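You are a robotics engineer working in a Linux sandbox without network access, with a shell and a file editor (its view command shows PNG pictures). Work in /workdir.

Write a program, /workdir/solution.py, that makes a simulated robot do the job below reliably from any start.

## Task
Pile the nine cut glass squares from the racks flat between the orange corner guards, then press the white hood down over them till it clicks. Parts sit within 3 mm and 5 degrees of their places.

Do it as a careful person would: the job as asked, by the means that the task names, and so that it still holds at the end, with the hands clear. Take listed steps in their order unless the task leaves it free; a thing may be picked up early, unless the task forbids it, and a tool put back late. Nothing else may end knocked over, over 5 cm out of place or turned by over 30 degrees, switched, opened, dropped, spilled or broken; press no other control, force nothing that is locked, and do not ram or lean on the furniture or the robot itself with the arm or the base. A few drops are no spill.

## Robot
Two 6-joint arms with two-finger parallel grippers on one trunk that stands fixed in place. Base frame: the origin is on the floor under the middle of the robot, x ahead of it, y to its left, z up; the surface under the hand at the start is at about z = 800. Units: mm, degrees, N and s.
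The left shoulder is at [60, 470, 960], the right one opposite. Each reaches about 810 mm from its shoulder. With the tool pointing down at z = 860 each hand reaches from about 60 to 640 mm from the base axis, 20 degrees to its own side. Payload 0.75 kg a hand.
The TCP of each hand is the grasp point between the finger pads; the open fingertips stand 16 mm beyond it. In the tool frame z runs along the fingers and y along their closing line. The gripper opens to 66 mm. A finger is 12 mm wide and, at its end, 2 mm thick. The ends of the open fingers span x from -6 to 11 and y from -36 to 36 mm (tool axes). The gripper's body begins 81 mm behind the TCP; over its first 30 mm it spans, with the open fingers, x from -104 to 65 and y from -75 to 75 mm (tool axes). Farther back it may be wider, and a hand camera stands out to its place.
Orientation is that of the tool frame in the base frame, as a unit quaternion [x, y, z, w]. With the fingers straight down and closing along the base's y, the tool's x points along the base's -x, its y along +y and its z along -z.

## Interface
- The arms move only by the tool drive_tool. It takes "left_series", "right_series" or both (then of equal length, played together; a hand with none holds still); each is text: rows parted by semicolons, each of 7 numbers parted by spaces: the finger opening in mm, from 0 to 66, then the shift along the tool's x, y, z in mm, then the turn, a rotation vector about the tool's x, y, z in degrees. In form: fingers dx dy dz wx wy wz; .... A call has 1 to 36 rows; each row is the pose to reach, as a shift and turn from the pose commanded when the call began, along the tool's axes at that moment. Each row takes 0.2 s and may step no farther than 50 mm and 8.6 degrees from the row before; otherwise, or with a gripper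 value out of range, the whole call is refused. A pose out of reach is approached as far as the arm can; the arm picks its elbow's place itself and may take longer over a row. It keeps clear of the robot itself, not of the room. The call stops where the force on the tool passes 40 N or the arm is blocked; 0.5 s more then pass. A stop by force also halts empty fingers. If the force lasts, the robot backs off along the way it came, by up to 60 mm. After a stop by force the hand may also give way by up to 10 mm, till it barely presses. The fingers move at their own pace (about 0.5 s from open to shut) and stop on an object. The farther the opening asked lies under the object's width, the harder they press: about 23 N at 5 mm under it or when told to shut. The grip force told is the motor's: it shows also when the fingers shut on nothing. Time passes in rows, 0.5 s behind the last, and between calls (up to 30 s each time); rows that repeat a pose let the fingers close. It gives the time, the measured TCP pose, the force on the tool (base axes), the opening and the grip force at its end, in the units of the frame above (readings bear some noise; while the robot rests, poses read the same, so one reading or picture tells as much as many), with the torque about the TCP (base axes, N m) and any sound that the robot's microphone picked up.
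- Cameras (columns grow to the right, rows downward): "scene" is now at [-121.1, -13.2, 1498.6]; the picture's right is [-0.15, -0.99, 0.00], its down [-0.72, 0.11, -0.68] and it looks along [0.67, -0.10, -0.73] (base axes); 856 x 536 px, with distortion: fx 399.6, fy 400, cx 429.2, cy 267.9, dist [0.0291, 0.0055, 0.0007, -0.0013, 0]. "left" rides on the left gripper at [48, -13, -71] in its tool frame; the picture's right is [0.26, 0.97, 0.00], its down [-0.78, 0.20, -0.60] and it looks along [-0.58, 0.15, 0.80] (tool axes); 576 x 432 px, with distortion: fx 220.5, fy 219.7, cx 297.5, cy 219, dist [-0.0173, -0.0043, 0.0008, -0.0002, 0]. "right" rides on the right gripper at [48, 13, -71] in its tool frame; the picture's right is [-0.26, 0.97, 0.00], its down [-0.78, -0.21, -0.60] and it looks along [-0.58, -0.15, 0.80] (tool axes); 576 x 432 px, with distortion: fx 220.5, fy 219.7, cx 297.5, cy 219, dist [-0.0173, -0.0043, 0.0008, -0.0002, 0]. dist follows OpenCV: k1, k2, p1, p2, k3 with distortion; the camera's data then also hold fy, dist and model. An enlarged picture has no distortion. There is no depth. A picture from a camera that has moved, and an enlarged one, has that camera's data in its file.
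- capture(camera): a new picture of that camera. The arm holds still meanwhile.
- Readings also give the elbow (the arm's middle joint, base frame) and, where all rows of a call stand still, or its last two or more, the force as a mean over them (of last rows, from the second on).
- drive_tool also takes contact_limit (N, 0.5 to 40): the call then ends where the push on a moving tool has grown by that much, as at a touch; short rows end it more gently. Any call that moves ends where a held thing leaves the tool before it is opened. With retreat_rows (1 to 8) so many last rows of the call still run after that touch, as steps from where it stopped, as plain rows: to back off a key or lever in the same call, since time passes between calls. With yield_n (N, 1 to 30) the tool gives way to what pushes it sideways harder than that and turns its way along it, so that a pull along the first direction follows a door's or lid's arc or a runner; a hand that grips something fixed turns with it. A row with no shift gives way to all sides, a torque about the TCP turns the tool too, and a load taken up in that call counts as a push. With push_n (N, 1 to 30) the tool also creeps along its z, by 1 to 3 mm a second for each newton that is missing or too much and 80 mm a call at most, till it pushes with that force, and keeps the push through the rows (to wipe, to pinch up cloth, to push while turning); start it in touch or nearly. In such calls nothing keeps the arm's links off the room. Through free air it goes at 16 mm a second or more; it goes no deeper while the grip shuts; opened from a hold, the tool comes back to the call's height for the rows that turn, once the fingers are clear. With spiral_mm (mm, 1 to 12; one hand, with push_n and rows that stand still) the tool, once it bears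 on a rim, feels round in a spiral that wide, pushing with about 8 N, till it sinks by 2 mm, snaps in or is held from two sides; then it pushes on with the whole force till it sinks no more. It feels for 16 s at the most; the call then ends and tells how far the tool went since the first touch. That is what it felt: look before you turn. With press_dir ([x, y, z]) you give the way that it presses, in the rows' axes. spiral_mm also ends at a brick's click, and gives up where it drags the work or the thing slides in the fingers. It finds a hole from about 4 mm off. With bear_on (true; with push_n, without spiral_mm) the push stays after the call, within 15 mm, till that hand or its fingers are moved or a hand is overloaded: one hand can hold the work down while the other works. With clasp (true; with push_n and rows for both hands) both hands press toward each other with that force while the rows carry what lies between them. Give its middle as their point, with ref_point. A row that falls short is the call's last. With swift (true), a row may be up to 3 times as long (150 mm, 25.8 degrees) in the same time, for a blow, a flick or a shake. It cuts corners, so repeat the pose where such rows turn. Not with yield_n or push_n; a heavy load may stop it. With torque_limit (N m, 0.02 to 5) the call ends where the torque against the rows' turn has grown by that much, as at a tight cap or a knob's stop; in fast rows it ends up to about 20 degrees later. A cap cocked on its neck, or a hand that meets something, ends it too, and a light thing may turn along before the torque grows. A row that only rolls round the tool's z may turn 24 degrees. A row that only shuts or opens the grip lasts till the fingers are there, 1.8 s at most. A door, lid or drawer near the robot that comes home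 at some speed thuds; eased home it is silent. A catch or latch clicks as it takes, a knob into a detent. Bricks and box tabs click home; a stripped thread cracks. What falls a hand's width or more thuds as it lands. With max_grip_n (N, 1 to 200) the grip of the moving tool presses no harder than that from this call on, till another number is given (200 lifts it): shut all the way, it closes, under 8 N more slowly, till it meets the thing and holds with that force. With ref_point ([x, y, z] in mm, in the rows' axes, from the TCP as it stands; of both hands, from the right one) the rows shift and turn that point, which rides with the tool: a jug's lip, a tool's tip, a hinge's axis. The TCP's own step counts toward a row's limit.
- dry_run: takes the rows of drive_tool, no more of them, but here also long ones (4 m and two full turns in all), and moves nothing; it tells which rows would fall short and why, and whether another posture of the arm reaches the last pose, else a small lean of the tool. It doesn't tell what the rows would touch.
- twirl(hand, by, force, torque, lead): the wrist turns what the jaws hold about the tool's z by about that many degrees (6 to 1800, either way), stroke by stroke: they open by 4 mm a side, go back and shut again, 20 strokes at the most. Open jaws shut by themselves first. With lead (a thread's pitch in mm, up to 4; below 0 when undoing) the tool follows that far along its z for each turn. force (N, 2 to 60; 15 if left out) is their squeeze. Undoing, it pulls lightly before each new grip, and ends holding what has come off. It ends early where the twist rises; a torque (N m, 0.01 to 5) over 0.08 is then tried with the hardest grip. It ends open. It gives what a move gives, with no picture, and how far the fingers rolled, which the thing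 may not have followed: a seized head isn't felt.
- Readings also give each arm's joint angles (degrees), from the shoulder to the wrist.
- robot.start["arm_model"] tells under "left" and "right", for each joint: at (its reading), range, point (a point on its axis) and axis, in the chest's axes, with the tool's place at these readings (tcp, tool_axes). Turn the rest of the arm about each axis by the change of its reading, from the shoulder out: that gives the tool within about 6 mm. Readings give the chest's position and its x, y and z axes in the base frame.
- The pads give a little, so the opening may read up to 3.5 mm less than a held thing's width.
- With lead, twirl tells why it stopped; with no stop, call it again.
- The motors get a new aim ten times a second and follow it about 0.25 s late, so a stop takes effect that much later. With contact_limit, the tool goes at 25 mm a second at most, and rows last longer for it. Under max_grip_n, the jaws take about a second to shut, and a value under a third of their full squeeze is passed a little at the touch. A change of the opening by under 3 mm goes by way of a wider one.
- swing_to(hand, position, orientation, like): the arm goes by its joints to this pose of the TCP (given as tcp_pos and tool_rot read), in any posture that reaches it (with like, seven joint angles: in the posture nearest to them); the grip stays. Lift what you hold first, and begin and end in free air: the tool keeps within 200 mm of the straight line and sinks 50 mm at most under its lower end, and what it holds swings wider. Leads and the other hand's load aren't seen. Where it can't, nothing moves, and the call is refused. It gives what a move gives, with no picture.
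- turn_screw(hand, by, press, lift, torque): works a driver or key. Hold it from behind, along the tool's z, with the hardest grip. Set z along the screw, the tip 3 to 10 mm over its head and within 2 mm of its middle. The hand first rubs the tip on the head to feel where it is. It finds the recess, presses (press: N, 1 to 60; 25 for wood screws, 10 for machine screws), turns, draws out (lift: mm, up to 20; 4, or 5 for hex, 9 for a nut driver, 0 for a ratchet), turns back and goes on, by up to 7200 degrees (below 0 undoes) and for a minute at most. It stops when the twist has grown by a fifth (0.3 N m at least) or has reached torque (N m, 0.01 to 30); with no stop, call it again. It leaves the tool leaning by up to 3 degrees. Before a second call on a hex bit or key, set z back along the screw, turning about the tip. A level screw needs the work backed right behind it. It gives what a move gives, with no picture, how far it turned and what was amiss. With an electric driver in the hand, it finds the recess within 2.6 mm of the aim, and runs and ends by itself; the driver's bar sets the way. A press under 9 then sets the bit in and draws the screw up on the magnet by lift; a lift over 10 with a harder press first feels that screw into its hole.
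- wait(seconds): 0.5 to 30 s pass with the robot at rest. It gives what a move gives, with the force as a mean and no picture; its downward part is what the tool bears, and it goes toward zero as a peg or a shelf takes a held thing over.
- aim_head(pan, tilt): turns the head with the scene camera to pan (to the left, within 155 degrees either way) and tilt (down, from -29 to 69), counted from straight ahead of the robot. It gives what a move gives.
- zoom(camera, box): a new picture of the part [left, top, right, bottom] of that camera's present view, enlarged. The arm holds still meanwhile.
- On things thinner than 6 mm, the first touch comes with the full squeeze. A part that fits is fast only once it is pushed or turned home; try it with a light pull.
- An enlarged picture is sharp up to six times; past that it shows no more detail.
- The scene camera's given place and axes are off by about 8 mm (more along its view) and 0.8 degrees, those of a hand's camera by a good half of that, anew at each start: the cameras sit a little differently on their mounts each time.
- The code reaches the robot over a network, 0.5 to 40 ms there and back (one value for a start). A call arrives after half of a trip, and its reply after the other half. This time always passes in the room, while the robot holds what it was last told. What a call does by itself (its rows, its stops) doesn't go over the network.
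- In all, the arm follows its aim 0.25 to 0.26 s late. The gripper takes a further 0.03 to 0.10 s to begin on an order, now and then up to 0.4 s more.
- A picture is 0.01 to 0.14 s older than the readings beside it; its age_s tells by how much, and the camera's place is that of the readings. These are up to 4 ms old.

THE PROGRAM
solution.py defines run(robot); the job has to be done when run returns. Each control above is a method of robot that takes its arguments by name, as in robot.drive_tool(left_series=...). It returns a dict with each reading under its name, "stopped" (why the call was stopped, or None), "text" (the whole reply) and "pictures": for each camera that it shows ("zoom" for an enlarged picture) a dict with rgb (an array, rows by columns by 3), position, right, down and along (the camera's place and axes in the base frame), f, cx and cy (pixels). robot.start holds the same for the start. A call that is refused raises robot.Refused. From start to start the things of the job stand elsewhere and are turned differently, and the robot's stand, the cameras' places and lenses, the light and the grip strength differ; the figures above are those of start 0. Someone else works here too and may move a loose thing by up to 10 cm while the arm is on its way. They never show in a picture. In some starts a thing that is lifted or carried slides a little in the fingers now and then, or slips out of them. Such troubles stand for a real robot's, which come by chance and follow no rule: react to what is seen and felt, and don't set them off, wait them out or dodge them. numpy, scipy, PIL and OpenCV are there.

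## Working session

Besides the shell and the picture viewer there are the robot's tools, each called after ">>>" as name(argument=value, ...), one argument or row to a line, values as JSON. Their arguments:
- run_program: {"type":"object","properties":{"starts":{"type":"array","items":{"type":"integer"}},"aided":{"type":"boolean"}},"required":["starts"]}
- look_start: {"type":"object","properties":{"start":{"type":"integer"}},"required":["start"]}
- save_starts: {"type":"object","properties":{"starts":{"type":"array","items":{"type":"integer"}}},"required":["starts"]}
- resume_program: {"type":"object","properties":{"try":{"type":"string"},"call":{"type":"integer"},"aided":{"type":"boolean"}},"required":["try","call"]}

Start 0 reads:
time: 0.0
left_tcp_pos: [272.3, 101.3, 1065.5]
left_tool_rot: [0.0, 1.0, 0.004, -0.003]
left_contact_force: [-0.7, -0.7, -0.3]
left_moment: [0.02, 0.03, -0.01]
left_opening: 66.1
left_finger_force: 0.1
left_joint angles: [60.1, 13.7, 0.0, 71.0, 0.1, 95.9, 60.0]
left_elbow: [124.7, 358.8, 1238.6]
right_tcp_pos: [328.8, -131.5, 1038.2]
right_tool_rot: [-0.001, 1.0, -0.006, -0.003]
right_contact_force: [-0.5, 0.1, 0.8]
right_moment: [0.01, 0.03, 0.03]
right_opening: 66.1
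right_finger_force: 0.1
right_joint angles: [51.6, 15.0, 0.0, 74.2, 0.0, 91.6, 51.4]
right_elbow: [143.0, -364.4, 1234.1]
chest position: [0.0, -0.0, 959.7]
chest axes: [[1.0, 0.0, 0.0], [0.0, 1.0, 0.0], [0.0, 0.0, 1.0]]
head pan, tilt: [-8.7, 47.0]
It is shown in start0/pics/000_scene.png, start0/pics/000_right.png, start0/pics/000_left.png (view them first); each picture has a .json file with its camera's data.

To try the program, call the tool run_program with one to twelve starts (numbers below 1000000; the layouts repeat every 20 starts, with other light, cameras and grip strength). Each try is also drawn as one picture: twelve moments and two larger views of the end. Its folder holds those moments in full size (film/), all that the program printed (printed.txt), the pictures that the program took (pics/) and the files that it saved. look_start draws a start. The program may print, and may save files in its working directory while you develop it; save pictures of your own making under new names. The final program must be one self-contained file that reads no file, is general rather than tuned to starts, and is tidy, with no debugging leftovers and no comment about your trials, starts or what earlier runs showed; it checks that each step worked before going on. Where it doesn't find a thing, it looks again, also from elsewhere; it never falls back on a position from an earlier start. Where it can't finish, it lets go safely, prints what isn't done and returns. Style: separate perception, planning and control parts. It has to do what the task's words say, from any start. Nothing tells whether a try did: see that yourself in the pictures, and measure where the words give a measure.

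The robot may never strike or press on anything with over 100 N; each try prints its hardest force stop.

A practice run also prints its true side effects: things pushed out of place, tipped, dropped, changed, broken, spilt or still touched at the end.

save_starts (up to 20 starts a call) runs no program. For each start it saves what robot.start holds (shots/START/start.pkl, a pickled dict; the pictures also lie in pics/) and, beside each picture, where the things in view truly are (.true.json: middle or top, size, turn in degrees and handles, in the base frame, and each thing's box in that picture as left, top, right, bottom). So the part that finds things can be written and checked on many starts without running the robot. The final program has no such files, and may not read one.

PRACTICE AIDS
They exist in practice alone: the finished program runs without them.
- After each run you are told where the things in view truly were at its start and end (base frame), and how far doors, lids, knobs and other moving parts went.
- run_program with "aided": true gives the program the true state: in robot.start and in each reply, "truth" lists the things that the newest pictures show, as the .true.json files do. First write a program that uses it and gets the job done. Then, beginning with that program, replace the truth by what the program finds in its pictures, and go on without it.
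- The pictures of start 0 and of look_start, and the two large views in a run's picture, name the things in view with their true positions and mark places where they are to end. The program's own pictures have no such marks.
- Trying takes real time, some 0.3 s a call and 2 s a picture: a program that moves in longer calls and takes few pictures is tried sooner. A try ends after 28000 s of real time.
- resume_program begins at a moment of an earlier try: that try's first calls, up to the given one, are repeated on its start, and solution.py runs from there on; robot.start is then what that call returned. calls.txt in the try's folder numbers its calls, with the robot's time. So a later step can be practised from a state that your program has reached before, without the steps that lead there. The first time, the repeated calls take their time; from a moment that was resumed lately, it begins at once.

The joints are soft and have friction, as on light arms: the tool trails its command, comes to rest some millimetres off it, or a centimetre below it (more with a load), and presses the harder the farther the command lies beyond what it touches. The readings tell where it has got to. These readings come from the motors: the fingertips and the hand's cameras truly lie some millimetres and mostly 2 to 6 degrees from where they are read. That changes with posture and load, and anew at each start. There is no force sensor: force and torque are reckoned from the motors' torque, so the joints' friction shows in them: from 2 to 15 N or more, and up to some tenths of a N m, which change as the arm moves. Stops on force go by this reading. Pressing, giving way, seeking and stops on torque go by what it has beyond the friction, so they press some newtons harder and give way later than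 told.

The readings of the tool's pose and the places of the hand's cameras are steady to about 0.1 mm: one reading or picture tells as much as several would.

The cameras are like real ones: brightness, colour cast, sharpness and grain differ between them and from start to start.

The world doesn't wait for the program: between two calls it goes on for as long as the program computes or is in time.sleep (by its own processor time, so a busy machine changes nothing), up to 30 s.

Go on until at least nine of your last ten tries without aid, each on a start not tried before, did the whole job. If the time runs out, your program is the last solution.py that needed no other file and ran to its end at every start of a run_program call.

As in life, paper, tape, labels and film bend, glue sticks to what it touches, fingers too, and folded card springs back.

```bash
cd /workdir; ls -laR . | head -60; cat start0/pics/*.json; nproc; free -g; python3 --version; python3 -c "import cv2, scipy, numpy; print(cv2.__version__, scipy.__version__, numpy.__version__)"
```

```text
.:
total 16
drwxr-xr-x  4 agent agent 4096 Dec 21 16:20 .
drwxr-xr-x 22 root  root  4096 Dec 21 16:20 ..
drwxr-xr-x  2 agent agent 4096 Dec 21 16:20 pics
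drwxr-xr-x  3 agent agent 4096 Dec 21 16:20 start0

./pics:
total 8
drwxr-xr-x 2 agent agent 4096 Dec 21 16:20 .
drwxr-xr-x 4 agent agent 4096 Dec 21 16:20 ..

./start0:
total 12
drwxr-xr-x 3 agent agent 4096 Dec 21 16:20 .
drwxr-xr-x 4 agent agent 4096 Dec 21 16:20 ..
drwxr-xr-x 2 agent agent 4096 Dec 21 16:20 pics

./start0/pics:
total 1300
drwxr-xr-x 2 agent agent   4096 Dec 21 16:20 .
drwxr-xr-x 3 agent agent   4096 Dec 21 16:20 ..
-rw-r--r-- 1 agent agent    273 Jan  1  1970 000_left.json
-rw-r--r-- 1 agent agent 358943 Jan  1  1970 000_left.png
-rw-r--r-- 1 agent agent    277 Jan  1  1970 000_right.json
-rw-r--r-- 1 agent agent 339186 Jan  1  1970 000_right.png
-rw-r--r-- 1 agent agent    275 Jan  1  1970 000_scene.json
-rw-r--r-- 1 agent agent 606726 Jan  1  1970 000_scene.png
{"position": [223.4, 88.6, 1136.9], "right": [-0.255, 0.9669, 0.0105], "down": [0.7794, 0.1991, 0.594], "along": [0.5723, 0.1596, -0.8043], "f": 220.5, "cx": 297.5, "cy": 219.0, "fy": 219.7, "dist": [-0.0173, -0.0043, 0.0008, -0.0002, 0], "model": "radial", "age_s": 0.035}{"position": [280.7, -118.0, 1109.4], "right": [0.2547, 0.967, -0.0127], "down": [0.7807, -0.1978, 0.5929], "along": [0.5707, -0.161, -0.8052], "f": 220.5, "cx": 297.5, "cy": 219.0, "fy": 219.7, "dist": [-0.0173, -0.0043, 0.0008, -0.0002, 0], "model": "radial", "age_s": 0.022}{"position": [-121.1, -13.2, 1498.6], "right": [-0.152, -0.9884, 0.0], "down": [-0.7223, 0.1111, -0.6826], "along": [0.6747, -0.1038, -0.7308], "f": 399.6, "cx": 429.2, "cy": 267.9, "fy": 400.0, "dist": [0.0291, 0.0055, 0.0007, -0.0013, 0], "model": "radial", "age_s": 0.025}2
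               total        used        free      shared  buff/cache   available
Mem:               3           0           3           0           0           3
Swap:              0           0           0
Python 3.13.15
4.12.0 1.16.1 2.3.5
```

View /workdir/start0/pics/000_scene.png

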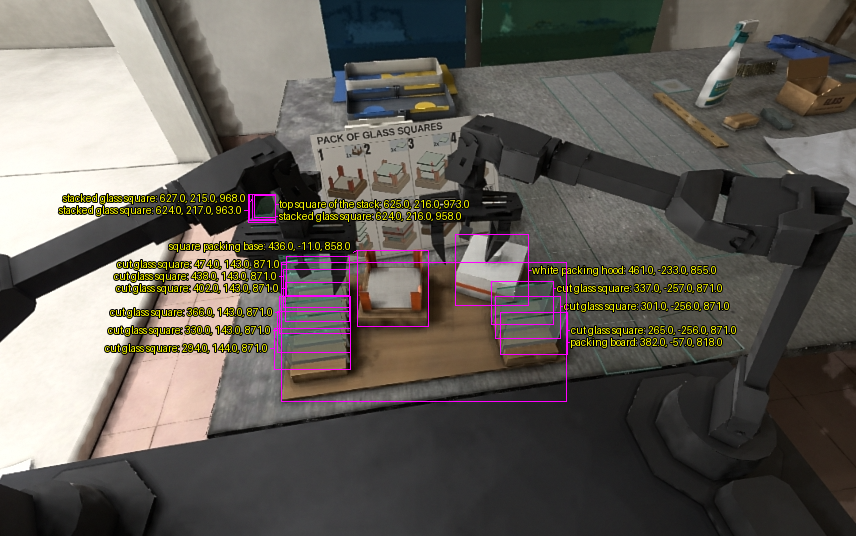

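View /workdir/start0/pics/000_right.png

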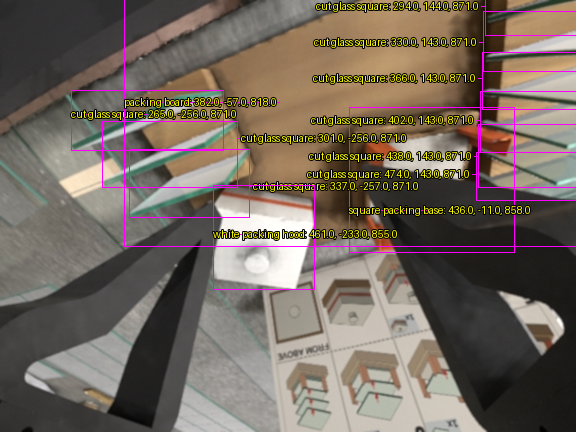

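View /workdir/start0/pics/000_left.png

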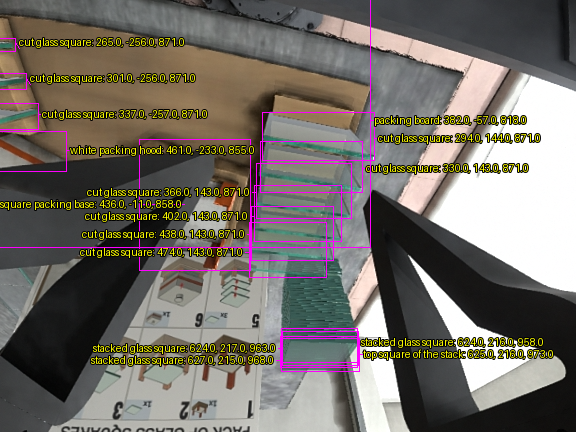

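>>> save_starts(
  starts=[0,1,2,3,4,5,6,7,8,9,10,11,12,13,14,15,16,17,18,19],
)

```text
shots/0: start.pkl, pics/000_scene.true.json, pics/000_right.true.json, pics/000_left.true.json
shots/1: start.pkl, pics/000_scene.true.json, pics/000_right.true.json, pics/000_left.true.json
shots/2: start.pkl, pics/000_scene.true.json, pics/000_right.true.json, pics/000_left.true.json
shots/3: start.pkl, pics/000_scene.true.json, pics/000_right.true.json, pics/000_left.true.json
shots/4: start.pkl, pics/000_scene.true.json, pics/000_right.true.json, pics/000_left.true.json
shots/5: start.pkl, pics/000_scene.true.json, pics/000_right.true.json, pics/000_left.true.json
shots/6: start.pkl, pics/000_scene.true.json, pics/000_right.true.json, pics/000_left.true.json
shots/7: start.pkl, pics/000_scene.true.json, pics/000_right.true.json, pics/000_left.true.json
shots/8: start.pkl, pics/000_scene.true.json, pics/000_right.true.json, pics/000_left.true.json
shots/9: start.pkl, pics/000_scene.true.json, pics/000_right.true.json, pics/000_left.true.json
shots/10: start.pkl, pics/000_scene.true.json, pics/000_right.true.json, pics/000_left.true.json
shots/11: start.pkl, pics/000_scene.true.json, pics/000_right.true.json, pics/000_left.true.json
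shots/12: start.pkl, pics/000_scene.true.json, pics/000_right.true.json, pics/000_left.true.json
shots/13: start.pkl, pics/000_scene.true.json, pics/000_right.true.json, pics/000_left.true.json
shots/14: start.pkl, pics/000_scene.true.json, pics/000_right.true.json, pics/000_left.true.json
shots/15: start.pkl, pics/000_scene.true.json, pics/000_right.true.json, pics/000_left.true.json
shots/16: start.pkl, pics/000_scene.true.json, pics/000_right.true.json, pics/000_left.true.json
shots/17: start.pkl, pics/000_scene.true.json, pics/000_right.true.json, pics/000_left.true.json
shots/18: start.pkl, pics/000_scene.true.json, pics/000_right.true.json, pics/000_left.true.json
shots/19: start.pkl, pics/000_scene.true.json, pics/000_right.true.json, pics/000_left.true.json
```

>>> look_start(
  start=1,
)

```text
time: 0.0
left_tcp_pos: [298.9, 191.7, 1135.0]
left_tool_rot: [0.0, 1.0, 0.004, -0.003]
left_contact_force: [1.0, -0.1, 0.1]
left_moment: [0.04, -0.01, -0.02]
left_opening: 65.7
left_finger_force: 0.1
left_joint angles: [49.4, 3.9, 0.0, 70.8, 0.0, 106.0, 49.3]
left_elbow: [110.5, 409.4, 1256.1]
right_tcp_pos: [343.4, -85.7, 1037.5]
right_tool_rot: [-0.001, 1.0, -0.006, -0.004]
right_contact_force: [-0.3, 0.1, 1.0]
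right_moment: [-0.04, -0.01, 0.0]
right_opening: 65.8
right_finger_force: 0.0
right_joint angles: [53.6, 25.4, 0.0, 58.6, 0.0, 96.9, 53.4]
right_elbow: [166.6, -321.7, 1207.4]
chest position: [0.0, -0.2, 960.0]
chest axes: [[1.0, 0.0, 0.0], [0.0, 1.0, 0.0], [0.0, 0.0, 1.0]]
head pan, tilt: [-6.1, 49.1]
pictures: runs/002_start1/pics/000_scene.png, runs/002_start1/pics/000_right.png, runs/002_start1/pics/000_left.png
```

```bash
cd /workdir; ls -R shots/0 runs; cat shots/0/pics/000_scene.true.json; echo; cat shots/1/pics/000_scene.true.json; python3 -c "
import pickle
d=pickle.load(open('shots/0/start.pkl','rb'))
for k,v in d.items():
    if k=='pictures':
        for c,p in v.items(): print(c,{a:(b.shape if hasattr(b,'shape') and a=='rgb' else b) for a,b in p.items()})
    else: print(k,repr(v))
"
```

```text
runs:
002_start1

runs/002_start1:
pics

runs/002_start1/pics:
000_left.json
000_left.png
000_right.json
000_right.png
000_scene.json
000_scene.png

shots/0:
pics
start.pkl

shots/0/pics:
000_left.json
000_left.png
000_left.true.json
000_right.json
000_right.png
000_right.true.json
000_scene.json
000_scene.png
000_scene.true.json
{"time_s": 0.0, "things": [{"name": "square packing base", "centre": [436.0, -11.0, 858.0], "size": [142.0, 142.0, 98.0], "yaw": 171.0, "tilt": 0, "foot_top_z": [809.0, 907.0], "box": [357, 250, 428, 326]}, {"name": "cut glass square", "centre": [294.0, 144.0, 871.0], "size": [109.0, 109.0, 5.0], "yaw": -90.0, "tilt": 90, "foot_top_z": [817.0, 926.0], "box": [274, 328, 350, 369]}, {"name": "cut glass square", "centre": [330.0, 143.0, 871.0], "size": [109.0, 109.0, 5.0], "yaw": -90.0, "tilt": 90, "foot_top_z": [817.0, 926.0], "box": [277, 311, 350, 352]}, {"name": "cut glass square", "centre": [366.0, 143.0, 871.0], "size": [109.0, 109.0,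 5.0], "yaw": -90.0, "tilt": 90, "foot_top_z": [817.0, 926.0], "box": [279, 296, 350, 333]}, {"name": "cut glass square", "centre": [402.0, 143.0, 871.0], "size": [109.0, 109.0, 5.0], "yaw": -90.0, "tilt": 90, "foot_top_z": [817.0, 926.0], "box": [285, 282, 349, 321]}, {"name": "cut glass square", "centre": [438.0, 143.0, 871.0], "size": [109.0, 109.0, 5.0], "yaw": -90.0, "tilt": 90, "foot_top_z": [817.0, 926.0], "box": [283, 269, 349, 307]}, {"name": "cut glass square", "centre": [474.0, 143.0, 871.0], "size": [109.0, 109.0, 5.0], "yaw": -90.0, "tilt": 90, "foot_top_z": [817.0, 926.0], "box": [286, 256, 349, 295]}, {"name": "cut glass square", "centre": [265.0, -256.0, 871.0], "size": [109.0, 109.0, 5.0], "yaw": -90.0, "tilt": 90, "foot_top_z": [817.0, 926.0], "box": [500, 312, 567, 354]}, {"name": "cut glass square", "centre": [301.0, -256.0, 871.0], "size": [109.0, 109.0, 5.0], "yaw": -90.0, "tilt": 90, "foot_top_z": [817.0, 926.0], "box": [495, 296, 560, 338]}, {"name": "cut glass square", "centre": [337.0, -257.0, 871.0], "size": [109.0, 109.0, 5.0], "yaw": -90.0, "tilt": 90, "foot_top_z": [817.0, 926.0], "box": [491, 281, 553, 324]}, {"name": "white packing hood", "centre": [461.0, -233.0, 855.0], "size": [127.0, 127.0, 92.0], "yaw": 150.0, "tilt": 0, "foot_top_z": [809.0, 900.0], "box": [455, 234, 528, 305]}, {"name": "packing board", "centre": [382.0, -57.0, 818.0], "size": [540.0, 290.0, 37.0], "yaw": -90.0, "tilt": 0, "foot_top_z": [800.0, 837.0], "box": [281, 262, 566, 401]}, {"name": "top square of the stack", "centre": [625.0, 216.0, 973.0], "size": [109.0, 109.0, 5.0], "yaw": -89.0, "tilt": 1, "foot_top_z": [970.0, 976.0], "box": [254, 195, 275, 217]}, {"name": "stacked glass square", "centre": [624.0, 217.0, 963.0], "size": [109.0, 109.0, 5.0], "yaw": -90.0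, "tilt": 1, "foot_top_z": [960.0, 966.0], "box": [248, 194, 275, 222]}, {"name": "stacked glass square", "centre": [627.0, 215.0, 968.0], "size": [109.0, 109.0, 5.0], "yaw": -90.0, "tilt": 1, "foot_top_z": [965.0, 971.0], "box": [252, 194, 275, 219]}, {"name": "stacked glass square", "centre": [624.0, 216.0, 958.0], "size": [109.0, 109.0, 5.0], "yaw": -90.0, "tilt": 1, "foot_top_z": [955.0, 961.0], "box": [249, 194, 275, 220]}]}
{"time_s": 0.0, "things": [{"name": "square packing base", "centre": [456.0, 107.0, 858.0], "size": [142.0, 142.0, 98.0], "yaw": 159.0, "tilt": 0, "foot_top_z": [809.0, 907.0], "box": [299, 227, 386, 312]}, {"name": "cut glass square", "centre": [391.0, 279.0, 871.0], "size": [109.0, 109.0, 5.0], "yaw": -90.0, "tilt": 90, "foot_top_z": [817.0, 926.0], "box": [211, 271, 287, 309]}, {"name": "cut glass square", "centre": [427.0, 279.0, 871.0], "size": [109.0, 109.0, 5.0], "yaw": -90.0, "tilt": 90, "foot_top_z": [817.0, 926.0], "box": [216, 258, 290, 294]}, {"name": "cut glass square", "centre": [463.0, 279.0, 871.0], "size": [109.0, 109.0, 5.0], "yaw": -90.0, "tilt": 90, "foot_top_z": [817.0, 926.0], "box": [221, 245, 292, 281]}, {"name": "cut glass square", "centre": [499.0, 279.0, 871.0], "size": [109.0, 109.0, 5.0], "yaw": -90.0, "tilt": 90, "foot_top_z": [817.0, 926.0], "box": [225, 233, 294, 269]}, {"name": "cut glass square", "centre": [535.0, 279.0, 871.0], "size": [109.0, 109.0, 5.0], "yaw": -90.0, "tilt": 90, "foot_top_z": [817.0, 926.0], "box": [229, 221, 296, 258]}, {"name": "cut glass square", "centre": [571.0, 279.0, 871.0], "size": [109.0, 109.0, 5.0], "yaw": -90.0, "tilt": 90, "foot_top_z": [817.0, 926.0], "box": [233, 210, 298, 246]}, {"name": "cut glass square", "centre": [366.0, -122.0, 871.0], "size": [109.0, 109.0, 5.0], "yaw":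 -90.0, "tilt": 90, "foot_top_z": [817.0, 926.0], "box": [426, 266, 482, 305]}, {"name": "cut glass square", "centre": [402.0, -121.0, 871.0], "size": [109.0, 109.0, 5.0], "yaw": -90.0, "tilt": 90, "foot_top_z": [817.0, 926.0], "box": [424, 252, 479, 292]}, {"name": "cut glass square", "centre": [438.0, -121.0, 871.0], "size": [109.0, 109.0, 5.0], "yaw": -90.0, "tilt": 90, "foot_top_z": [817.0, 926.0], "box": [423, 239, 476, 279]}, {"name": "white packing hood", "centre": [557.0, -116.0, 855.0], "size": [127.0, 127.0, 92.0], "yaw": -90.0, "tilt": 0, "foot_top_z": [809.0, 900.0], "box": [413, 204, 470, 263]}, {"name": "packing board", "centre": [481.0, 79.0, 818.0], "size": [540.0, 290.0, 37.0], "yaw": -90.0, "tilt": 0, "foot_top_z": [800.0, 837.0], "box": [221, 226, 486, 339]}, {"name": "first square of the single glass strip", "centre": [352.0, -347.0, 802.0], "size": [109.0, 109.0, 5.0], "yaw": -91.0, "tilt": 0, "foot_top_z": [800.0, 805.0], "box": [524, 281, 589, 327]}, {"name": "second square of the single glass strip", "centre": [461.0, -349.0, 802.0], "size": [109.0, 109.0, 5.0], "yaw": -91.0, "tilt": 0, "foot_top_z": [800.0, 805.0], "box": [513, 247, 571, 285]}, {"name": "third square of the single glass strip", "centre": [570.0, -351.0, 802.0], "size": [109.0, 109.0, 5.0], "yaw": -91.0, "tilt": 0, "foot_top_z": [800.0, 805.0], "box": [504, 218, 557, 251]}, {"name": "leaflet", "centre": [758.0, 28.0, 933.0], "size": [420.0, 193.0, 265.0], "yaw": -88.0, "tilt": 0, "foot_top_z": [800.0, 1065.0], "box": [275, 88, 458, 227]}]}stopped None
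text 'time: 0.0\nleft_tcp_pos: [272.3, 101.3, 1065.5]\nleft_tool_rot: [0.0, 1.0, 0.004, -0.003]\nleft_contact_force: [-0.7, -0.7, -0.3]\nleft_moment: [0.02, 0.03, -0.01]\nleft_opening: 66.1\nleft_finger_force: 0.1\nleft_joint angles: [60.1, 13.7, 0.0, 71.0, 0.1, 95.9, 60.0]\nleft_elbow: [124.7, 358.8, 1238.6]\nright_tcp_pos: [328.8, -131.5, 1038.2]\nright_tool_rot: [-0.001, 1.0, -0.006, -0.003]\nright_contact_force: [-0.5, 0.1, 0.8]\nright_moment: [0.01, 0.03, 0.03]\nright_opening: 66.1\nright_finger_force: 0.1\nright_joint angles: [51.6, 15.0, 0.0, 74.2, 0.0, 91.6, 51.4]\nright_elbow: [143.0, -364.4, 1234.1]\nchest position: [0.0, -0.0, 959.7]\nchest axes: [[1.0, 0.0, 0.0], [0.0, 1.0, 0.0], [0.0, 0.0, 1.0]]\nhead pan, tilt: [-8.7, 47.0]'
time 0.0
left_tcp_pos [272.3, 101.3, 1065.5]
left_tool_rot [0.0, 1.0, 0.004, -0.003]
left_contact_force [-0.7, -0.7, -0.3]
left_moment [0.02, 0.03, -0.01]
left_opening 66.1
left_finger_force 0.1
left_joint angles [60.1, 13.7, 0.0, 71.0, 0.1, 95.9, 60.0]
left_elbow [124.7, 358.8, 1238.6]
right_tcp_pos [328.8, -131.5, 1038.2]
right_tool_rot [-0.001, 1.0, -0.006, -0.003]
right_contact_force [-0.5, 0.1, 0.8]
right_moment [0.01, 0.03, 0.03]
right_opening 66.1
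right_finger_force 0.1
right_joint angles [51.6, 15.0, 0.0, 74.2, 0.0, 91.6, 51.4]
right_elbow [143.0, -364.4, 1234.1]
chest position [0.0, -0.0, 959.7]
chest axes [[1.0, 0.0, 0.0], [0.0, 1.0, 0.0], [0.0, 0.0, 1.0]]
head pan, tilt [-8.7, 47.0]
scene {'position': array([-121.1,  -13.2, 1498.6]), 'right': array([-0.152 , -0.9884,  0.    ]), 'down': array([-0.7223,  0.1111, -0.6826]), 'along': array([ 0.6747, -0.1038, -0.7308]), 'f': 399.6, 'cx': 429.2, 'cy': 267.9, 'fy': 400.0, 'dist': array([ 0.0291,  0.0055,  0.0007, -0.0013,  0.    ]), 'model': 'radial', 'age_s': 0.025, 'rgb': (536, 856, 3)}
right {'position': array([ 280.7, -118. , 1109.4]), 'right': array([ 0.2547,  0.967 , -0.0127]), 'down': array([ 0.7807, -0.1978,  0.5929]), 'along': array([ 0.5707, -0.161 , -0.8052]), 'f': 220.5, 'cx': 297.5, 'cy': 219.0, 'fy': 219.7, 'dist': array([-0.0173, -0.0043,  0.0008, -0.0002,  0.    ]), 'model': 'radial', 'age_s': 0.022, 'rgb': (432, 576, 3)}
left {'position': array([ 223.4,   88.6, 1136.9]), 'right': array([-0.255 ,  0.9669,  0.0105]), 'down': array([0.7794, 0.1991, 0.594 ]), 'along': array([ 0.5723,  0.1596, -0.8043]), 'f': 220.5, 'cx': 297.5, 'cy': 219.0, 'fy': 219.7, 'dist': array([-0.0173, -0.0043,  0.0008, -0.0002,  0.    ]), 'model': 'radial', 'age_s': 0.035, 'rgb': (432, 576, 3)}
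arm_model {'left': {'at': [60.05, 13.67, 0.0, 71.02, 0.06, 95.93, 59.96], 'range': [[-175.0, 175.0], [-104.0, 70.0], [0.0, 0.0], [2.0, 178.0], [-175.0, 175.0], [-105.0, 126.0], [-175.0, 175.0]], 'point': [[60.0, 470.0, -48.0], [60.0, 470.0, 0.0], [60.0, 470.0, 0.0], [124.3, 358.4, 277.4], [223.7, 185.9, 295.9], [273.4, 99.6, 305.2], [272.7, 100.5, 200.4]], 'axis': [[0.0, 0.0, -1.0], [0.8665, 0.4992, 0.0], [0.0, 0.0, 0.0], [0.8665, 0.4992, 0.0], [-0.4971, 0.8628, -0.0925], [0.8665, 0.4991, -0.001], [0.0063, -0.0089, 0.9999]], 'slides': [False, False, False, False, False, False, False], 'tcp': [272.2, 101.4, 105.5], 'tool_axes': [[-1.0, 0.0008, 0.0055], [0.0009, 1.0, 0.0089], [-0.0055, 0.0089, -0.9999]]}, 'right': {'at': [51.56, 15.02, 0.0, 74.24, -0.04, 91.56, 51.43], 'range': [[-175.0, 175.0], [-104.0, 70.0], [0.0, 0.0], [2.0, 178.0], [-175.0, 175.0], [-105.0, 126.0], [-175.0, 175.0]], 'point': [[60.0, -470.0, -48.1], [60.0, -470.0, 0.0], [60.0, -470.0, 0.0], [144.1, -364.0, 274.3], [268.4, -207.4, 276.9], [330.6, -129.1, 278.2], [329.7, -130.3, 173.4]], 'axis': [[0.0, 0.0, 1.0], [-0.7833, 0.6216, 0.0], [0.0, 0.0, 0.0], [-0.7833, 0.6216, 0.0], [0.6216, 0.7832, 0.0128], [-0.7833, 0.6216, -0.0006], [-0.0084, -0.0116, -0.9999]], 'slides': [False, False, False, False, False, False, False], 'tcp': [329.0, -131.4, 78.4], 'tool_axes': [[-1.0, -0.0014, 0.0076], [-0.0015, 0.9999, -0.0116], [-0.0076, -0.0116, -0.9999]]}}
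```

View /workdir/runs/002_start1/pics/000_scene.png

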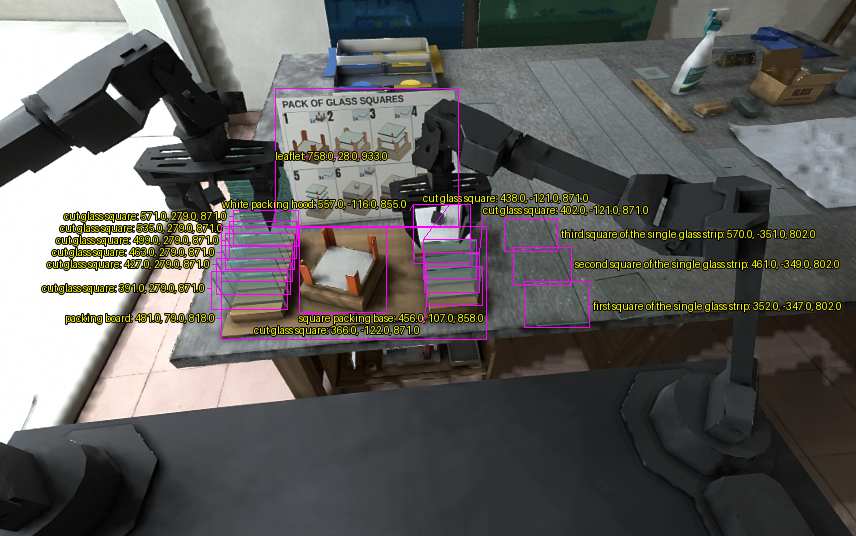

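```bash
cd /workdir; cat > tab.py <<'E'
import json,glob,pickle
for s in range(20):
    T={}
    for c in ['scene','left','right']:
        for t in json.load(open(f'shots/{s}/pics/000_{c}.true.json'))['things']:
            T[(t['name'],tuple(t['centre']))]=t
    d=pickle.load(open(f'shots/{s}/start.pkl','rb'))
    print('---',s,d['left_tcp_pos'],d['right_tcp_pos'],d['head pan, tilt'], d['pictures']['scene']['position'], d['pictures']['scene']['f'], d['pictures']['left']['f'])
    sq=[]
    for (n,c),t in T.items():
        if n=='cut glass square': sq.append((c[0],c[1],t['yaw']))
        elif n in('square packing base','white packing hood','packing board','leaflet','top square of the stack'): print('  ',n,c,t['size'],t['yaw'])
    print('  ',len(sq),[ (int(a),int(b),int(c)) for a,b,c in sorted(sq,key=lambda q:(round(q[1]/100),q[0]))])
E
python3 tab.py
python3 -c "
import pickle,numpy as np,cv2
ims=[]
for s in range(20):
    d=pickle.load(open(f'shots/{s}/start.pkl','rb'))
    ims.append(cv2.resize(d['pictures']['scene']['rgb'][60:460,150:700,::-1],None,fx=0.8,fy=0.8,interpolation=cv2.INTER_AREA))
M=np.vstack([np.hstack(ims[i*4:i*4+4]) for i in range(5)])
cv2.imwrite('pics/mont.png',M)
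"
```

```text
--- 0 [272.3, 101.3, 1065.5] [328.8, -131.5, 1038.2] [-8.7, 47.0] [-121.1  -13.2 1498.6] 399.6 220.5
   square packing base (436.0, -11.0, 858.0) [142.0, 142.0, 98.0] 171.0
   white packing hood (461.0, -233.0, 855.0) [127.0, 127.0, 92.0] 150.0
   packing board (382.0, -57.0, 818.0) [540.0, 290.0, 37.0] -90.0
   top square of the stack (625.0, 216.0, 973.0) [109.0, 109.0, 5.0] -89.0
   9 [(265, -256, -90), (301, -256, -90), (337, -257, -90), (294, 144, -90), (330, 143, -90), (366, 143, -90), (402, 143, -90), (438, 143, -90), (474, 143, -90)]
--- 1 [298.9, 191.7, 1135.0] [343.4, -85.7, 1037.5] [-6.1, 49.1] [-122.8   -8.9 1495.4] 388.5 220.5
   square packing base (456.0, 107.0, 858.0) [142.0, 142.0, 98.0] 159.0
   white packing hood (557.0, -116.0, 855.0) [127.0, 127.0, 92.0] -90.0
   packing board (481.0, 79.0, 818.0) [540.0, 290.0, 37.0] -90.0
   leaflet (758.0, 28.0, 933.0) [420.0, 193.0, 265.0] -88.0
   9 [(366, -122, -90), (402, -121, -90), (438, -121, -90), (391, 279, -90), (427, 279, -90), (463, 279, -90), (499, 279, -90), (535, 279, -90), (571, 279, -90)]
--- 2 [278.9, 78.5, 1094.6] [313.2, -164.9, 1039.6] [-19.3, 46.9] [-124.9  -28.8 1498.7] 368.8 220.5
   square packing base (465.0, -92.0, 858.0) [142.0, 142.0, 98.0] -30.0
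   white packing hood (513.0, -265.0, 855.0) [127.0, 127.0, 92.0] -90.0
   packing board (438.0, -70.0, 818.0) [540.0, 290.0, 37.0] -90.0
   leaflet (719.0, -127.0, 933.0) [420.0, 193.0, 265.0] -93.0
   9 [(322, -270, -90), (358, -270, -90), (394, -270, -90), (348, 130, -90), (384, 130, -90), (420, 130, -90), (456, 130, -90), (492, 130, -90), (528, 130, -90)]
--- 3 [308.4, 283.6, 1152.2] [288.3, -26.0, 1037.5] [28.7, 45.7] [-129.7   42.3 1500.7] 345.2 220.5
   square packing base (361.0, 146.0, 858.0) [142.0, 142.0, 98.0] -117.0
   white packing hood (454.0, -68.0, 855.0) [127.0, 127.0, 92.0] -91.0
   packing board (384.0, 128.0, 818.0) [540.0, 290.0, 37.0] -91.0
   top square of the stack (625.0, 366.0, 973.0) [109.0, 109.0, 5.0] -89.0
   9 [(263, -68, -91), (299, -69, -91), (335, -70, -91), (299, 331, -91), (335, 330, -91), (371, 329, -91), (407, 328, -91), (443, 327, -91), (479, 326, -91)]
--- 4 [275.4, 92.1, 1068.7] [375.5, -265.8, 1082.3] [-5.2, 57.3] [-131.9   -6.8 1484. ] 350.8 220.5
   square packing base (457.0, -72.0, 858.0) [142.0, 142.0, 98.0] 138.0
   white packing hood (459.0, -308.0, 855.0) [127.0, 127.0, 92.0] -106.0
   packing board (383.0, -88.0, 818.0) [540.0, 290.0, 37.0] -89.0
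   top square of the stack (625.0, 166.0, 973.0) [109.0, 109.0, 5.0] -89.0
   9 [(273, -290, -89), (309, -289, -89), (345, -289, -89), (288, 110, -89), (324, 111, -89), (360, 112, -89), (396, 113, -89), (432, 114, -89), (468, 115, -89)]
--- 5 [251.4, 779.0, 1027.0] [283.3, -63.4, 1079.0] [2.1, 55.7] [-129.8    2.8 1486. ] 348.2 220.5
   square packing base (502.0, 118.0, 858.0) [142.0, 142.0, 98.0] -60.0
   white packing hood (563.0, -91.0, 855.0) [127.0, 127.0, 92.0] -89.0
   packing board (486.0, 103.0, 818.0) [540.0, 290.0, 37.0] -89.0
   9 [(372, -99, -89), (408, -98, -89), (444, -98, -89), (393, 302, -89), (429, 302, -89), (465, 303, -89), (501, 303, -89), (537, 304, -89), (573, 304, -89)]
--- 6 [325.0, 140.4, 1039.0] [273.4, -97.1, 1069.5] [0.1, 53.5] [-1.2710e+02  1.0000e-01  1.4892e+03] 426.9 220.5
   square packing base (409.0, -43.0, 858.0) [142.0, 142.0, 98.0] 16.0
   white packing hood (451.0, -211.0, 855.0) [127.0, 127.0, 92.0] -90.0
   packing board (374.0, -16.0, 818.0) [540.0, 290.0, 37.0] -90.0
   top square of the stack (625.0, 265.0, 973.0) [109.0, 109.0, 5.0] -89.0
   9 [(260, -217, -90), (296, -217, -90), (332, -217, -90), (282, 183, -90), (318, 183, -90), (354, 184, -90), (390, 184, -90), (426, 184, -90), (462, 185, -90)]
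--- 7 [321.9, 148.5, 1039.3] [323.6, -144.3, 1038.9] [-1.8, 51.8] [-125.3   -2.6 1491.5] 387.3 220.5
   square packing base (413.0, 11.0, 858.0) [142.0, 142.0, 98.0] -137.0
   white packing hood (465.0, -227.0, 855.0) [127.0, 127.0, 92.0] 138.0
   packing board (389.0, -20.0, 818.0) [540.0, 290.0, 37.0] -92.0
   top square of the stack (625.0, 266.0, 973.0) [109.0, 109.0, 5.0] -89.0
   9 [(267, -216, -92), (303, -217, -92), (339, -219, -92), (305, 183, -92), (341, 182, -92), (377, 180, -92), (413, 179, -92), (449, 178, -92), (485, 177, -92)]
--- 8 [321.9, 147.4, 1039.4] [269.2, -108.2, 1071.6] [8.3, 51.2] [-125.4   11.9 1492.4] 383.3 220.5
   square packing base (351.0, -35.0, 858.0) [142.0, 142.0, 98.0] 69.0
   white packing hood (462.0, -210.0, 855.0) [127.0, 127.0, 92.0] -91.0
   packing board (390.0, -14.0, 818.0) [540.0, 290.0, 37.0] -91.0
   top square of the stack (625.0, 266.0, 973.0) [109.0, 109.0, 5.0] -89.0
   9 [(271, -211, -91), (307, -212, -91), (343, -213, -91), (304, 188, -91), (340, 187, -91), (376, 187, -91), (412, 186, -91), (448, 186, -91), (484, 185, -91)]
--- 9 [376.2, 360.1, 1123.0] [288.9, -24.1, 1037.6] [10.3, 53.8] [-128.8   14.3 1488.7] 405.3 220.5
   square packing base (570.0, 161.0, 858.0) [142.0, 142.0, 98.0] 26.0
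   white packing hood (553.0, -31.0, 855.0) [127.0, 127.0, 92.0] 163.0
   packing board (489.0, 136.0, 818.0) [540.0, 290.0, 37.0] -92.0
   top square of the stack (725.0, 365.0, 973.0) [109.0, 109.0, 5.0] -89.0
   9 [(366, -60, -92), (402, -61, -92), (438, -62, -92), (406, 339, -92), (442, 338, -92), (478, 337, -92), (514, 335, -92), (550, 334, -92), (586, 333, -92)]
--- 10 [335.4, 706.7, 1027.7] [366.4, -200.5, 1039.6] [7.6, 54.6] [-129.1   10.5 1487.6] 436.5 220.5
   square packing base (386.0, -31.0, 858.0) [142.0, 142.0, 98.0] 78.0
   white packing hood (520.0, -255.0, 855.0) [127.0, 127.0, 92.0] 129.0
   packing board (435.0, -49.0, 818.0) [540.0, 290.0, 37.0] -92.0
   leaflet (729.0, -97.0, 933.0) [420.0, 193.0, 265.0] -92.0
   9 [(311, -244, -92), (347, -246, -92), (383, -247, -92), (497, 148, -92), (533, 147, -92), (353, 154, -92), (389, 153, -92), (425, 151, -92), (461, 150, -92)]
--- 11 [348.5, 273.7, 1099.4] [289.3, -18.3, 1037.9] [-6.7, 44.1] [-118.   -10.4 1503. ] 427.0 220.5
   square packing base (357.0, 78.0, 858.0) [142.0, 142.0, 98.0] -108.0
   white packing hood (456.0, -117.0, 855.0) [127.0, 127.0, 92.0] 14.0
   packing board (379.0, 62.0, 818.0) [540.0, 290.0, 37.0] -90.0
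   top square of the stack (625.0, 315.0, 973.0) [109.0, 109.0, 5.0] -89.0
   9 [(263, -138, -90), (299, -138, -90), (335, -138, -90), (289, 262, -90), (325, 262, -90), (361, 262, -90), (397, 262, -90), (433, 262, -90), (469, 262, -90)]
--- 12 [339.5, 299.4, 1098.7] [349.8, -59.0, 1037.9] [20.8, 49.1] [-127.8   30.1 1495.4] 352.9 220.5
   square packing base (520.0, 118.0, 858.0) [142.0, 142.0, 98.0] 157.0
   white packing hood (552.0, -74.0, 855.0) [127.0, 127.0, 92.0] -89.0
   packing board (475.0, 120.0, 818.0) [540.0, 290.0, 37.0] -89.0
   top square of the stack (725.0, 365.0, 973.0) [109.0, 109.0, 5.0] -89.0
   9 [(361, -81, -89), (397, -81, -89), (433, -80, -89), (383, 319, -89), (419, 320, -89), (455, 320, -89), (491, 320, -89), (527, 321, -89), (563, 321, -89)]
--- 13 [360.5, 212.6, 1040.0] [344.7, -83.1, 1037.8] [-6.3, 57.2] [-131.9   -8.3 1484.1] 334.4 220.5
   square packing base (327.0, 69.0, 858.0) [142.0, 142.0, 98.0] -87.0
   white packing hood (453.0, -106.0, 855.0) [127.0, 127.0, 92.0] 61.0
   packing board (380.0, 43.0, 818.0) [540.0, 290.0, 37.0] -89.0
   top square of the stack (625.0, 315.0, 973.0) [109.0, 109.0, 5.0] -89.0
   9 [(268, -160, -89), (304, -159, -89), (340, -158, -89), (285, 241, -89), (321, 242, -89), (357, 242, -89), (393, 243, -89), (429, 244, -89), (465, 245, -89)]
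--- 14 [330.8, 126.8, 1038.8] [314.2, -162.4, 1039.8] [-6.6, 56.8] [-131.5   -8.7 1484.6] 405.8 220.5
   square packing base (334.0, -49.0, 858.0) [142.0, 142.0, 98.0] 90.0
   white packing hood (461.0, -204.0, 855.0) [127.0, 127.0, 92.0] -90.0
   packing board (387.0, -9.0, 818.0) [540.0, 290.0, 37.0] -90.0
   top square of the stack (625.0, 266.0, 973.0) [109.0, 109.0, 5.0] -89.0
   9 [(270, -208, -90), (306, -208, -90), (342, -208, -90), (298, 192, -90), (334, 192, -90), (370, 192, -90), (406, 191, -90), (442, 191, -90), (478, 191, -90)]
--- 15 [313.7, 277.7, 1165.6] [290.3, -2.2, 1037.2] [16.3, 53.8] [-130.7   22.4 1488.7] 422.7 220.5
   square packing base (327.0, 96.0, 858.0) [142.0, 142.0, 98.0] -18.0
   white packing hood (442.0, -125.0, 855.0) [127.0, 127.0, 92.0] -12.0
   packing board (375.0, 94.0, 818.0) [540.0, 290.0, 37.0] -89.0
   top square of the stack (625.0, 366.0, 973.0) [109.0, 109.0, 5.0] -89.0
   9 [(263, -109, -89), (299, -108, -89), (335, -107, -89), (281, 292, -89), (317, 293, -89), (352, 293, -89), (388, 294, -89), (424, 295, -89), (460, 296, -89)]
--- 16 [320.4, 152.1, 1039.5] [265.9, -116.4, 1078.4] [3.7, 42.5] [-116.2    5.9 1505.6] 351.5 220.5
   square packing base (463.0, 34.0, 858.0) [142.0, 142.0, 98.0] -1.0
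   white packing hood (452.0, -260.0, 855.0) [127.0, 127.0, 92.0] -78.0
   packing board (375.0, -20.0, 818.0) [540.0, 290.0, 37.0] -90.0
   top square of the stack (625.0, 266.0, 973.0) [109.0, 109.0, 5.0] -89.0
   9 [(259, -220, -90), (295, -220, -90), (331, -220, -90), (285, 180, -90), (321, 180, -90), (357, 180, -90), (393, 180, -90), (429, 180, -90), (465, 180, -90)]
--- 17 [330.6, 127.6, 1039.4] [328.2, -131.9, 1038.7] [-10.2, 47.6] [-122.1  -15.3 1497.7] 396.2 220.5
   square packing base (402.0, -7.0, 858.0) [142.0, 142.0, 98.0] -133.0
   white packing hood (452.0, -234.0, 855.0) [127.0, 127.0, 92.0] 42.0
   packing board (369.0, -11.0, 818.0) [540.0, 290.0, 37.0] -89.0
   top square of the stack (625.0, 266.0, 973.0) [109.0, 109.0, 5.0] -89.0
   9 [(257, -213, -89), (293, -212, -89), (329, -212, -89), (275, 187, -89), (311, 188, -89), (347, 189, -89), (383, 189, -89), (419, 190, -89), (455, 191, -89)]
--- 18 [341.6, 700.4, 1045.7] [261.6, -125.5, 1106.4] [-5.0, 43.7] [-117.4   -7.8 1503.6] 381.8 220.5
   square packing base (577.0, -31.0, 858.0) [142.0, 142.0, 98.0] -3.0
   white packing hood (556.0, -240.0, 855.0) [127.0, 127.0, 92.0] -117.0
   packing board (466.0, -80.0, 818.0) [540.0, 290.0, 37.0] -90.0
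   9 [(352, -281, -90), (388, -281, -90), (424, -281, -90), (375, 119, -90), (411, 119, -90), (447, 119, -90), (483, 120, -90), (519, 120, -90), (555, 120, -90)]
--- 19 [340.6, 98.7, 1038.5] [269.2, -106.9, 1106.4] [6.7, 43.8] [-117.9   10.4 1503.4] 369.3 220.5
   square packing base (466.0, -36.0, 858.0) [142.0, 142.0, 98.0] 16.0
   white packing hood (515.0, -251.0, 854.0) [127.0, 127.0, 92.0] 88.0
   packing board (421.0, -38.0, 818.0) [540.0, 290.0, 37.0] -90.0
   top square of the stack (675.0, 215.0, 973.0) [109.0, 109.0, 5.0] -89.0
   9 [(307, -239, -90), (343, -238, -90), (379, -238, -90), (330, 161, -90), (366, 162, -90), (402, 162, -90), (438, 162, -90), (474, 162, -90), (510, 163, -90)]
```

View /workdir/pics/mont.png

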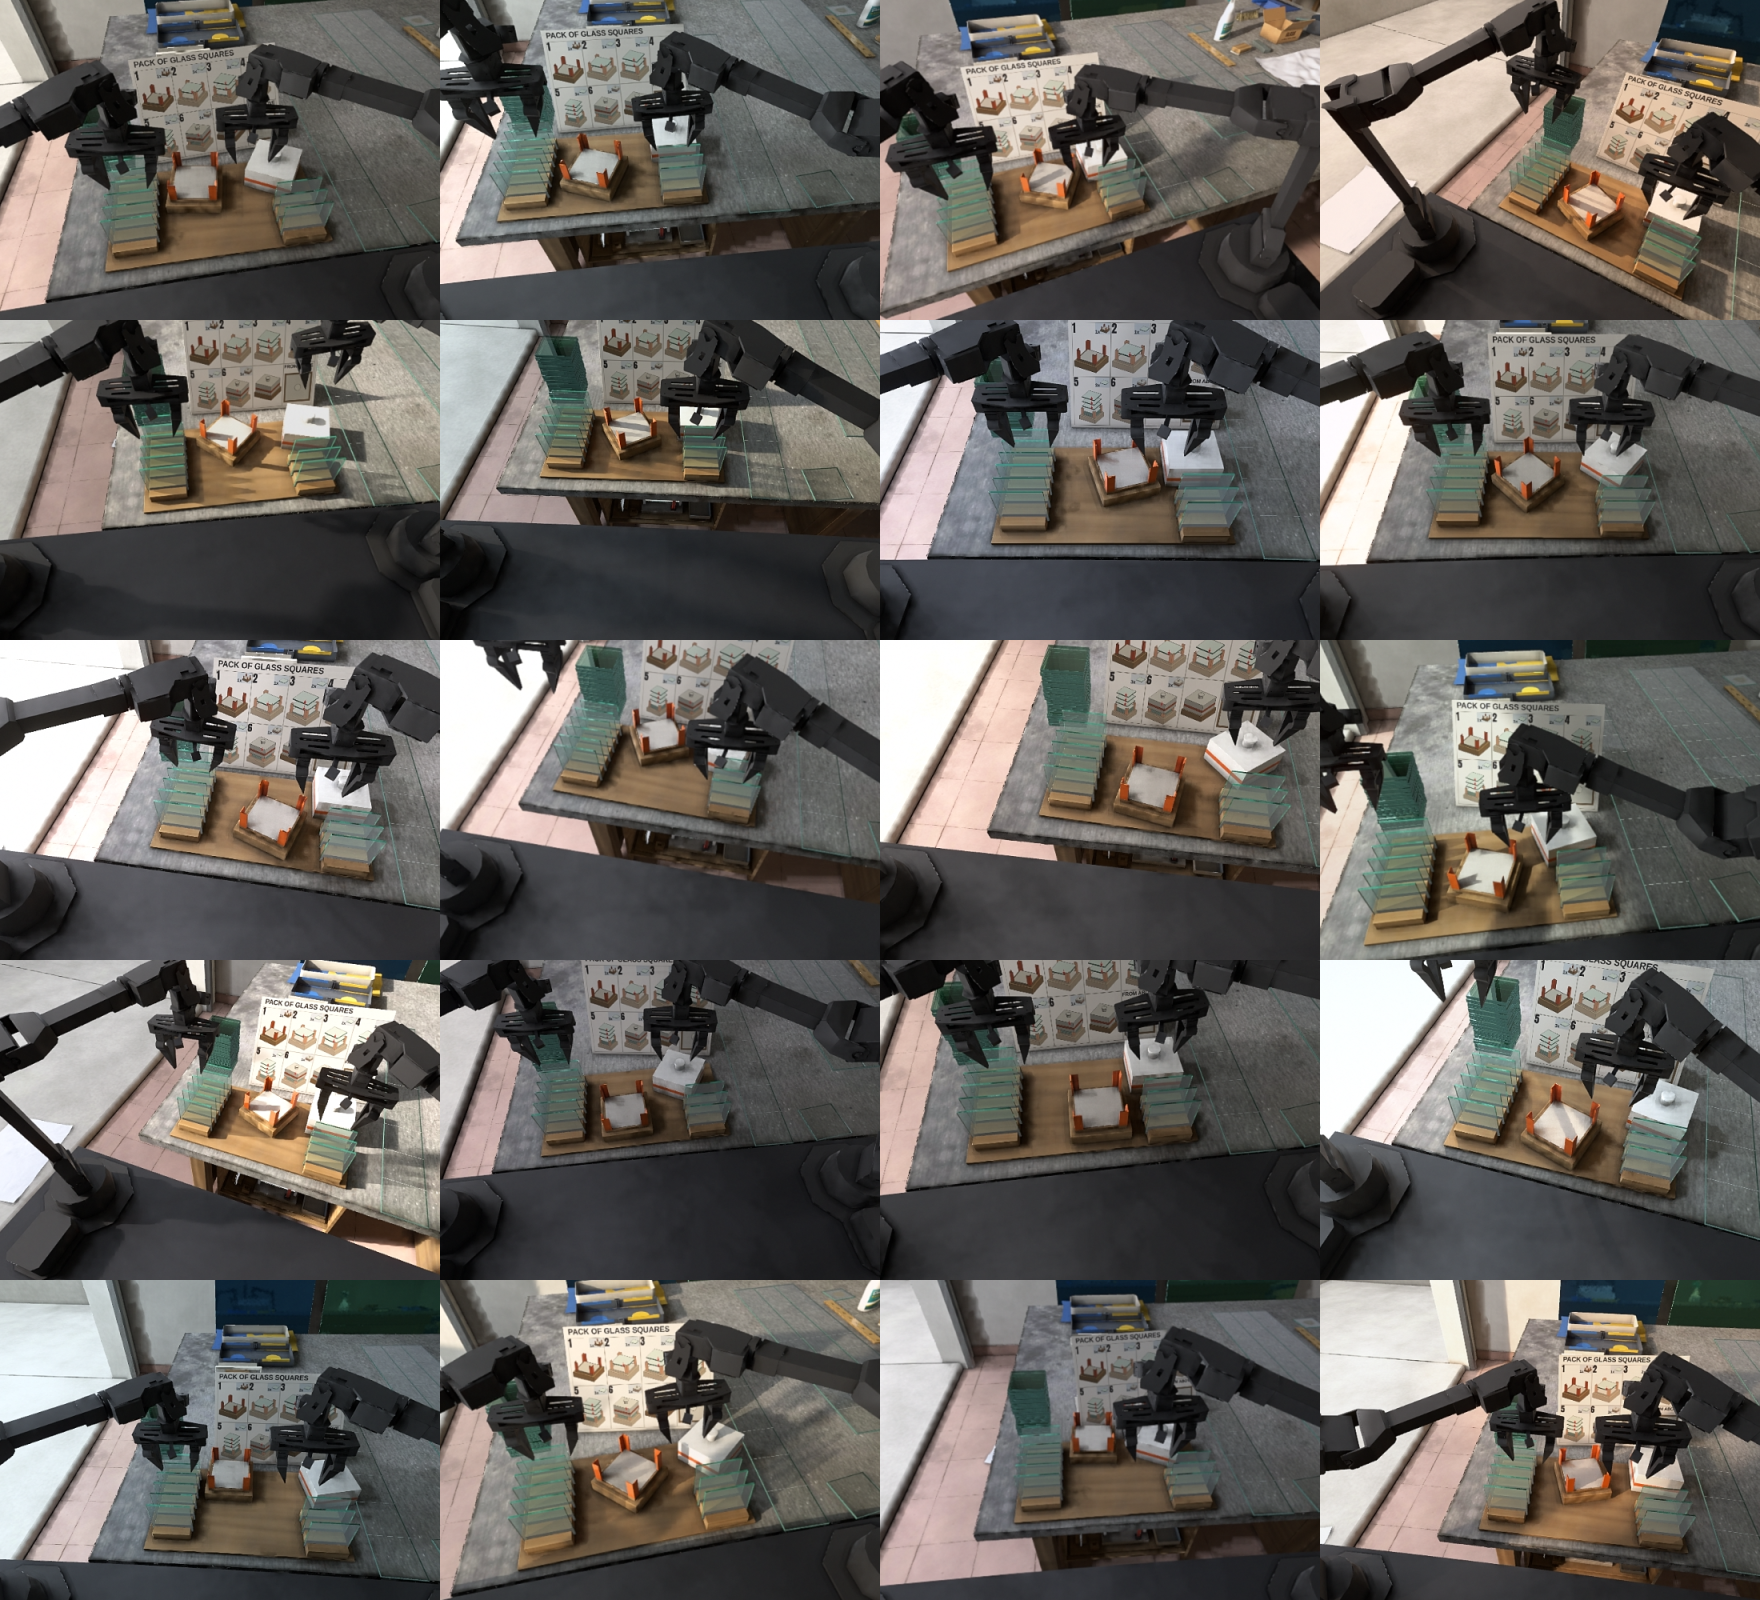

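```bash
cd /workdir; cat > solution.py <<'E'
import numpy as np, os, sys
from scipy.spatial.transform import Rotation as Rot
def proj(p,X):
    d=np.array(X)-p['position']; x,y,z=d@p['right'],d@p['down'],d@p['along']
    return p['cx']+p['f']*x/z,p['cy']+p['f']*y/z
def run(robot):
    print(os.getcwd(), sys.version, __file__ if '__file__' in globals() else None, os.listdir('.'), os.path.exists('/workdir/tab.py'))
    print([a for a in dir(robot) if not a.startswith('__')])
    s=robot.start
    print(s.keys())
    print(s['truth'])
    r=robot.swing_to(hand='left',position=[300,520,1150],orientation=[0,1,0,0])
    print(r['text'])
    r=robot.swing_to(hand='right',position=[300,-520,1150],orientation=[0,1,0,0])
    print(r['text'])
    r=robot.capture(camera='scene')
    print(r['text'], r.keys())
    p=r['pictures']['scene']
    T=r['truth']
    def z(c,w):
        u,v=proj(p,c)
        rr=robot.zoom(camera='scene',box=[int(u-w),int(v-w*.7),int(u+w),int(v+w*.7)])
        q=rr['pictures']['zoom']; print({k:(v if k!='rgb' else v.shape) for k,v in q.items()})
    for t in T:
        print(t)
    for t in T:
        if t['name'] in('square packing base','white packing hood'): z(t['centre'],65)
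        if t['name']=='leaflet': z(t['centre'],120)
    sq=[t['centre'] for t in T if t['name']=='cut glass square']
    z(np.mean([c for c in sq if c[1]>100],0),90)
    z(np.mean([c for c in sq if c[1]<100],0),70)
    r=robot.drive_tool(left_series='66 0 0 -5 0 0 0')
    print(r['text'], r.keys(), r['pictures'].keys())
E
```

```text
(no output)
```

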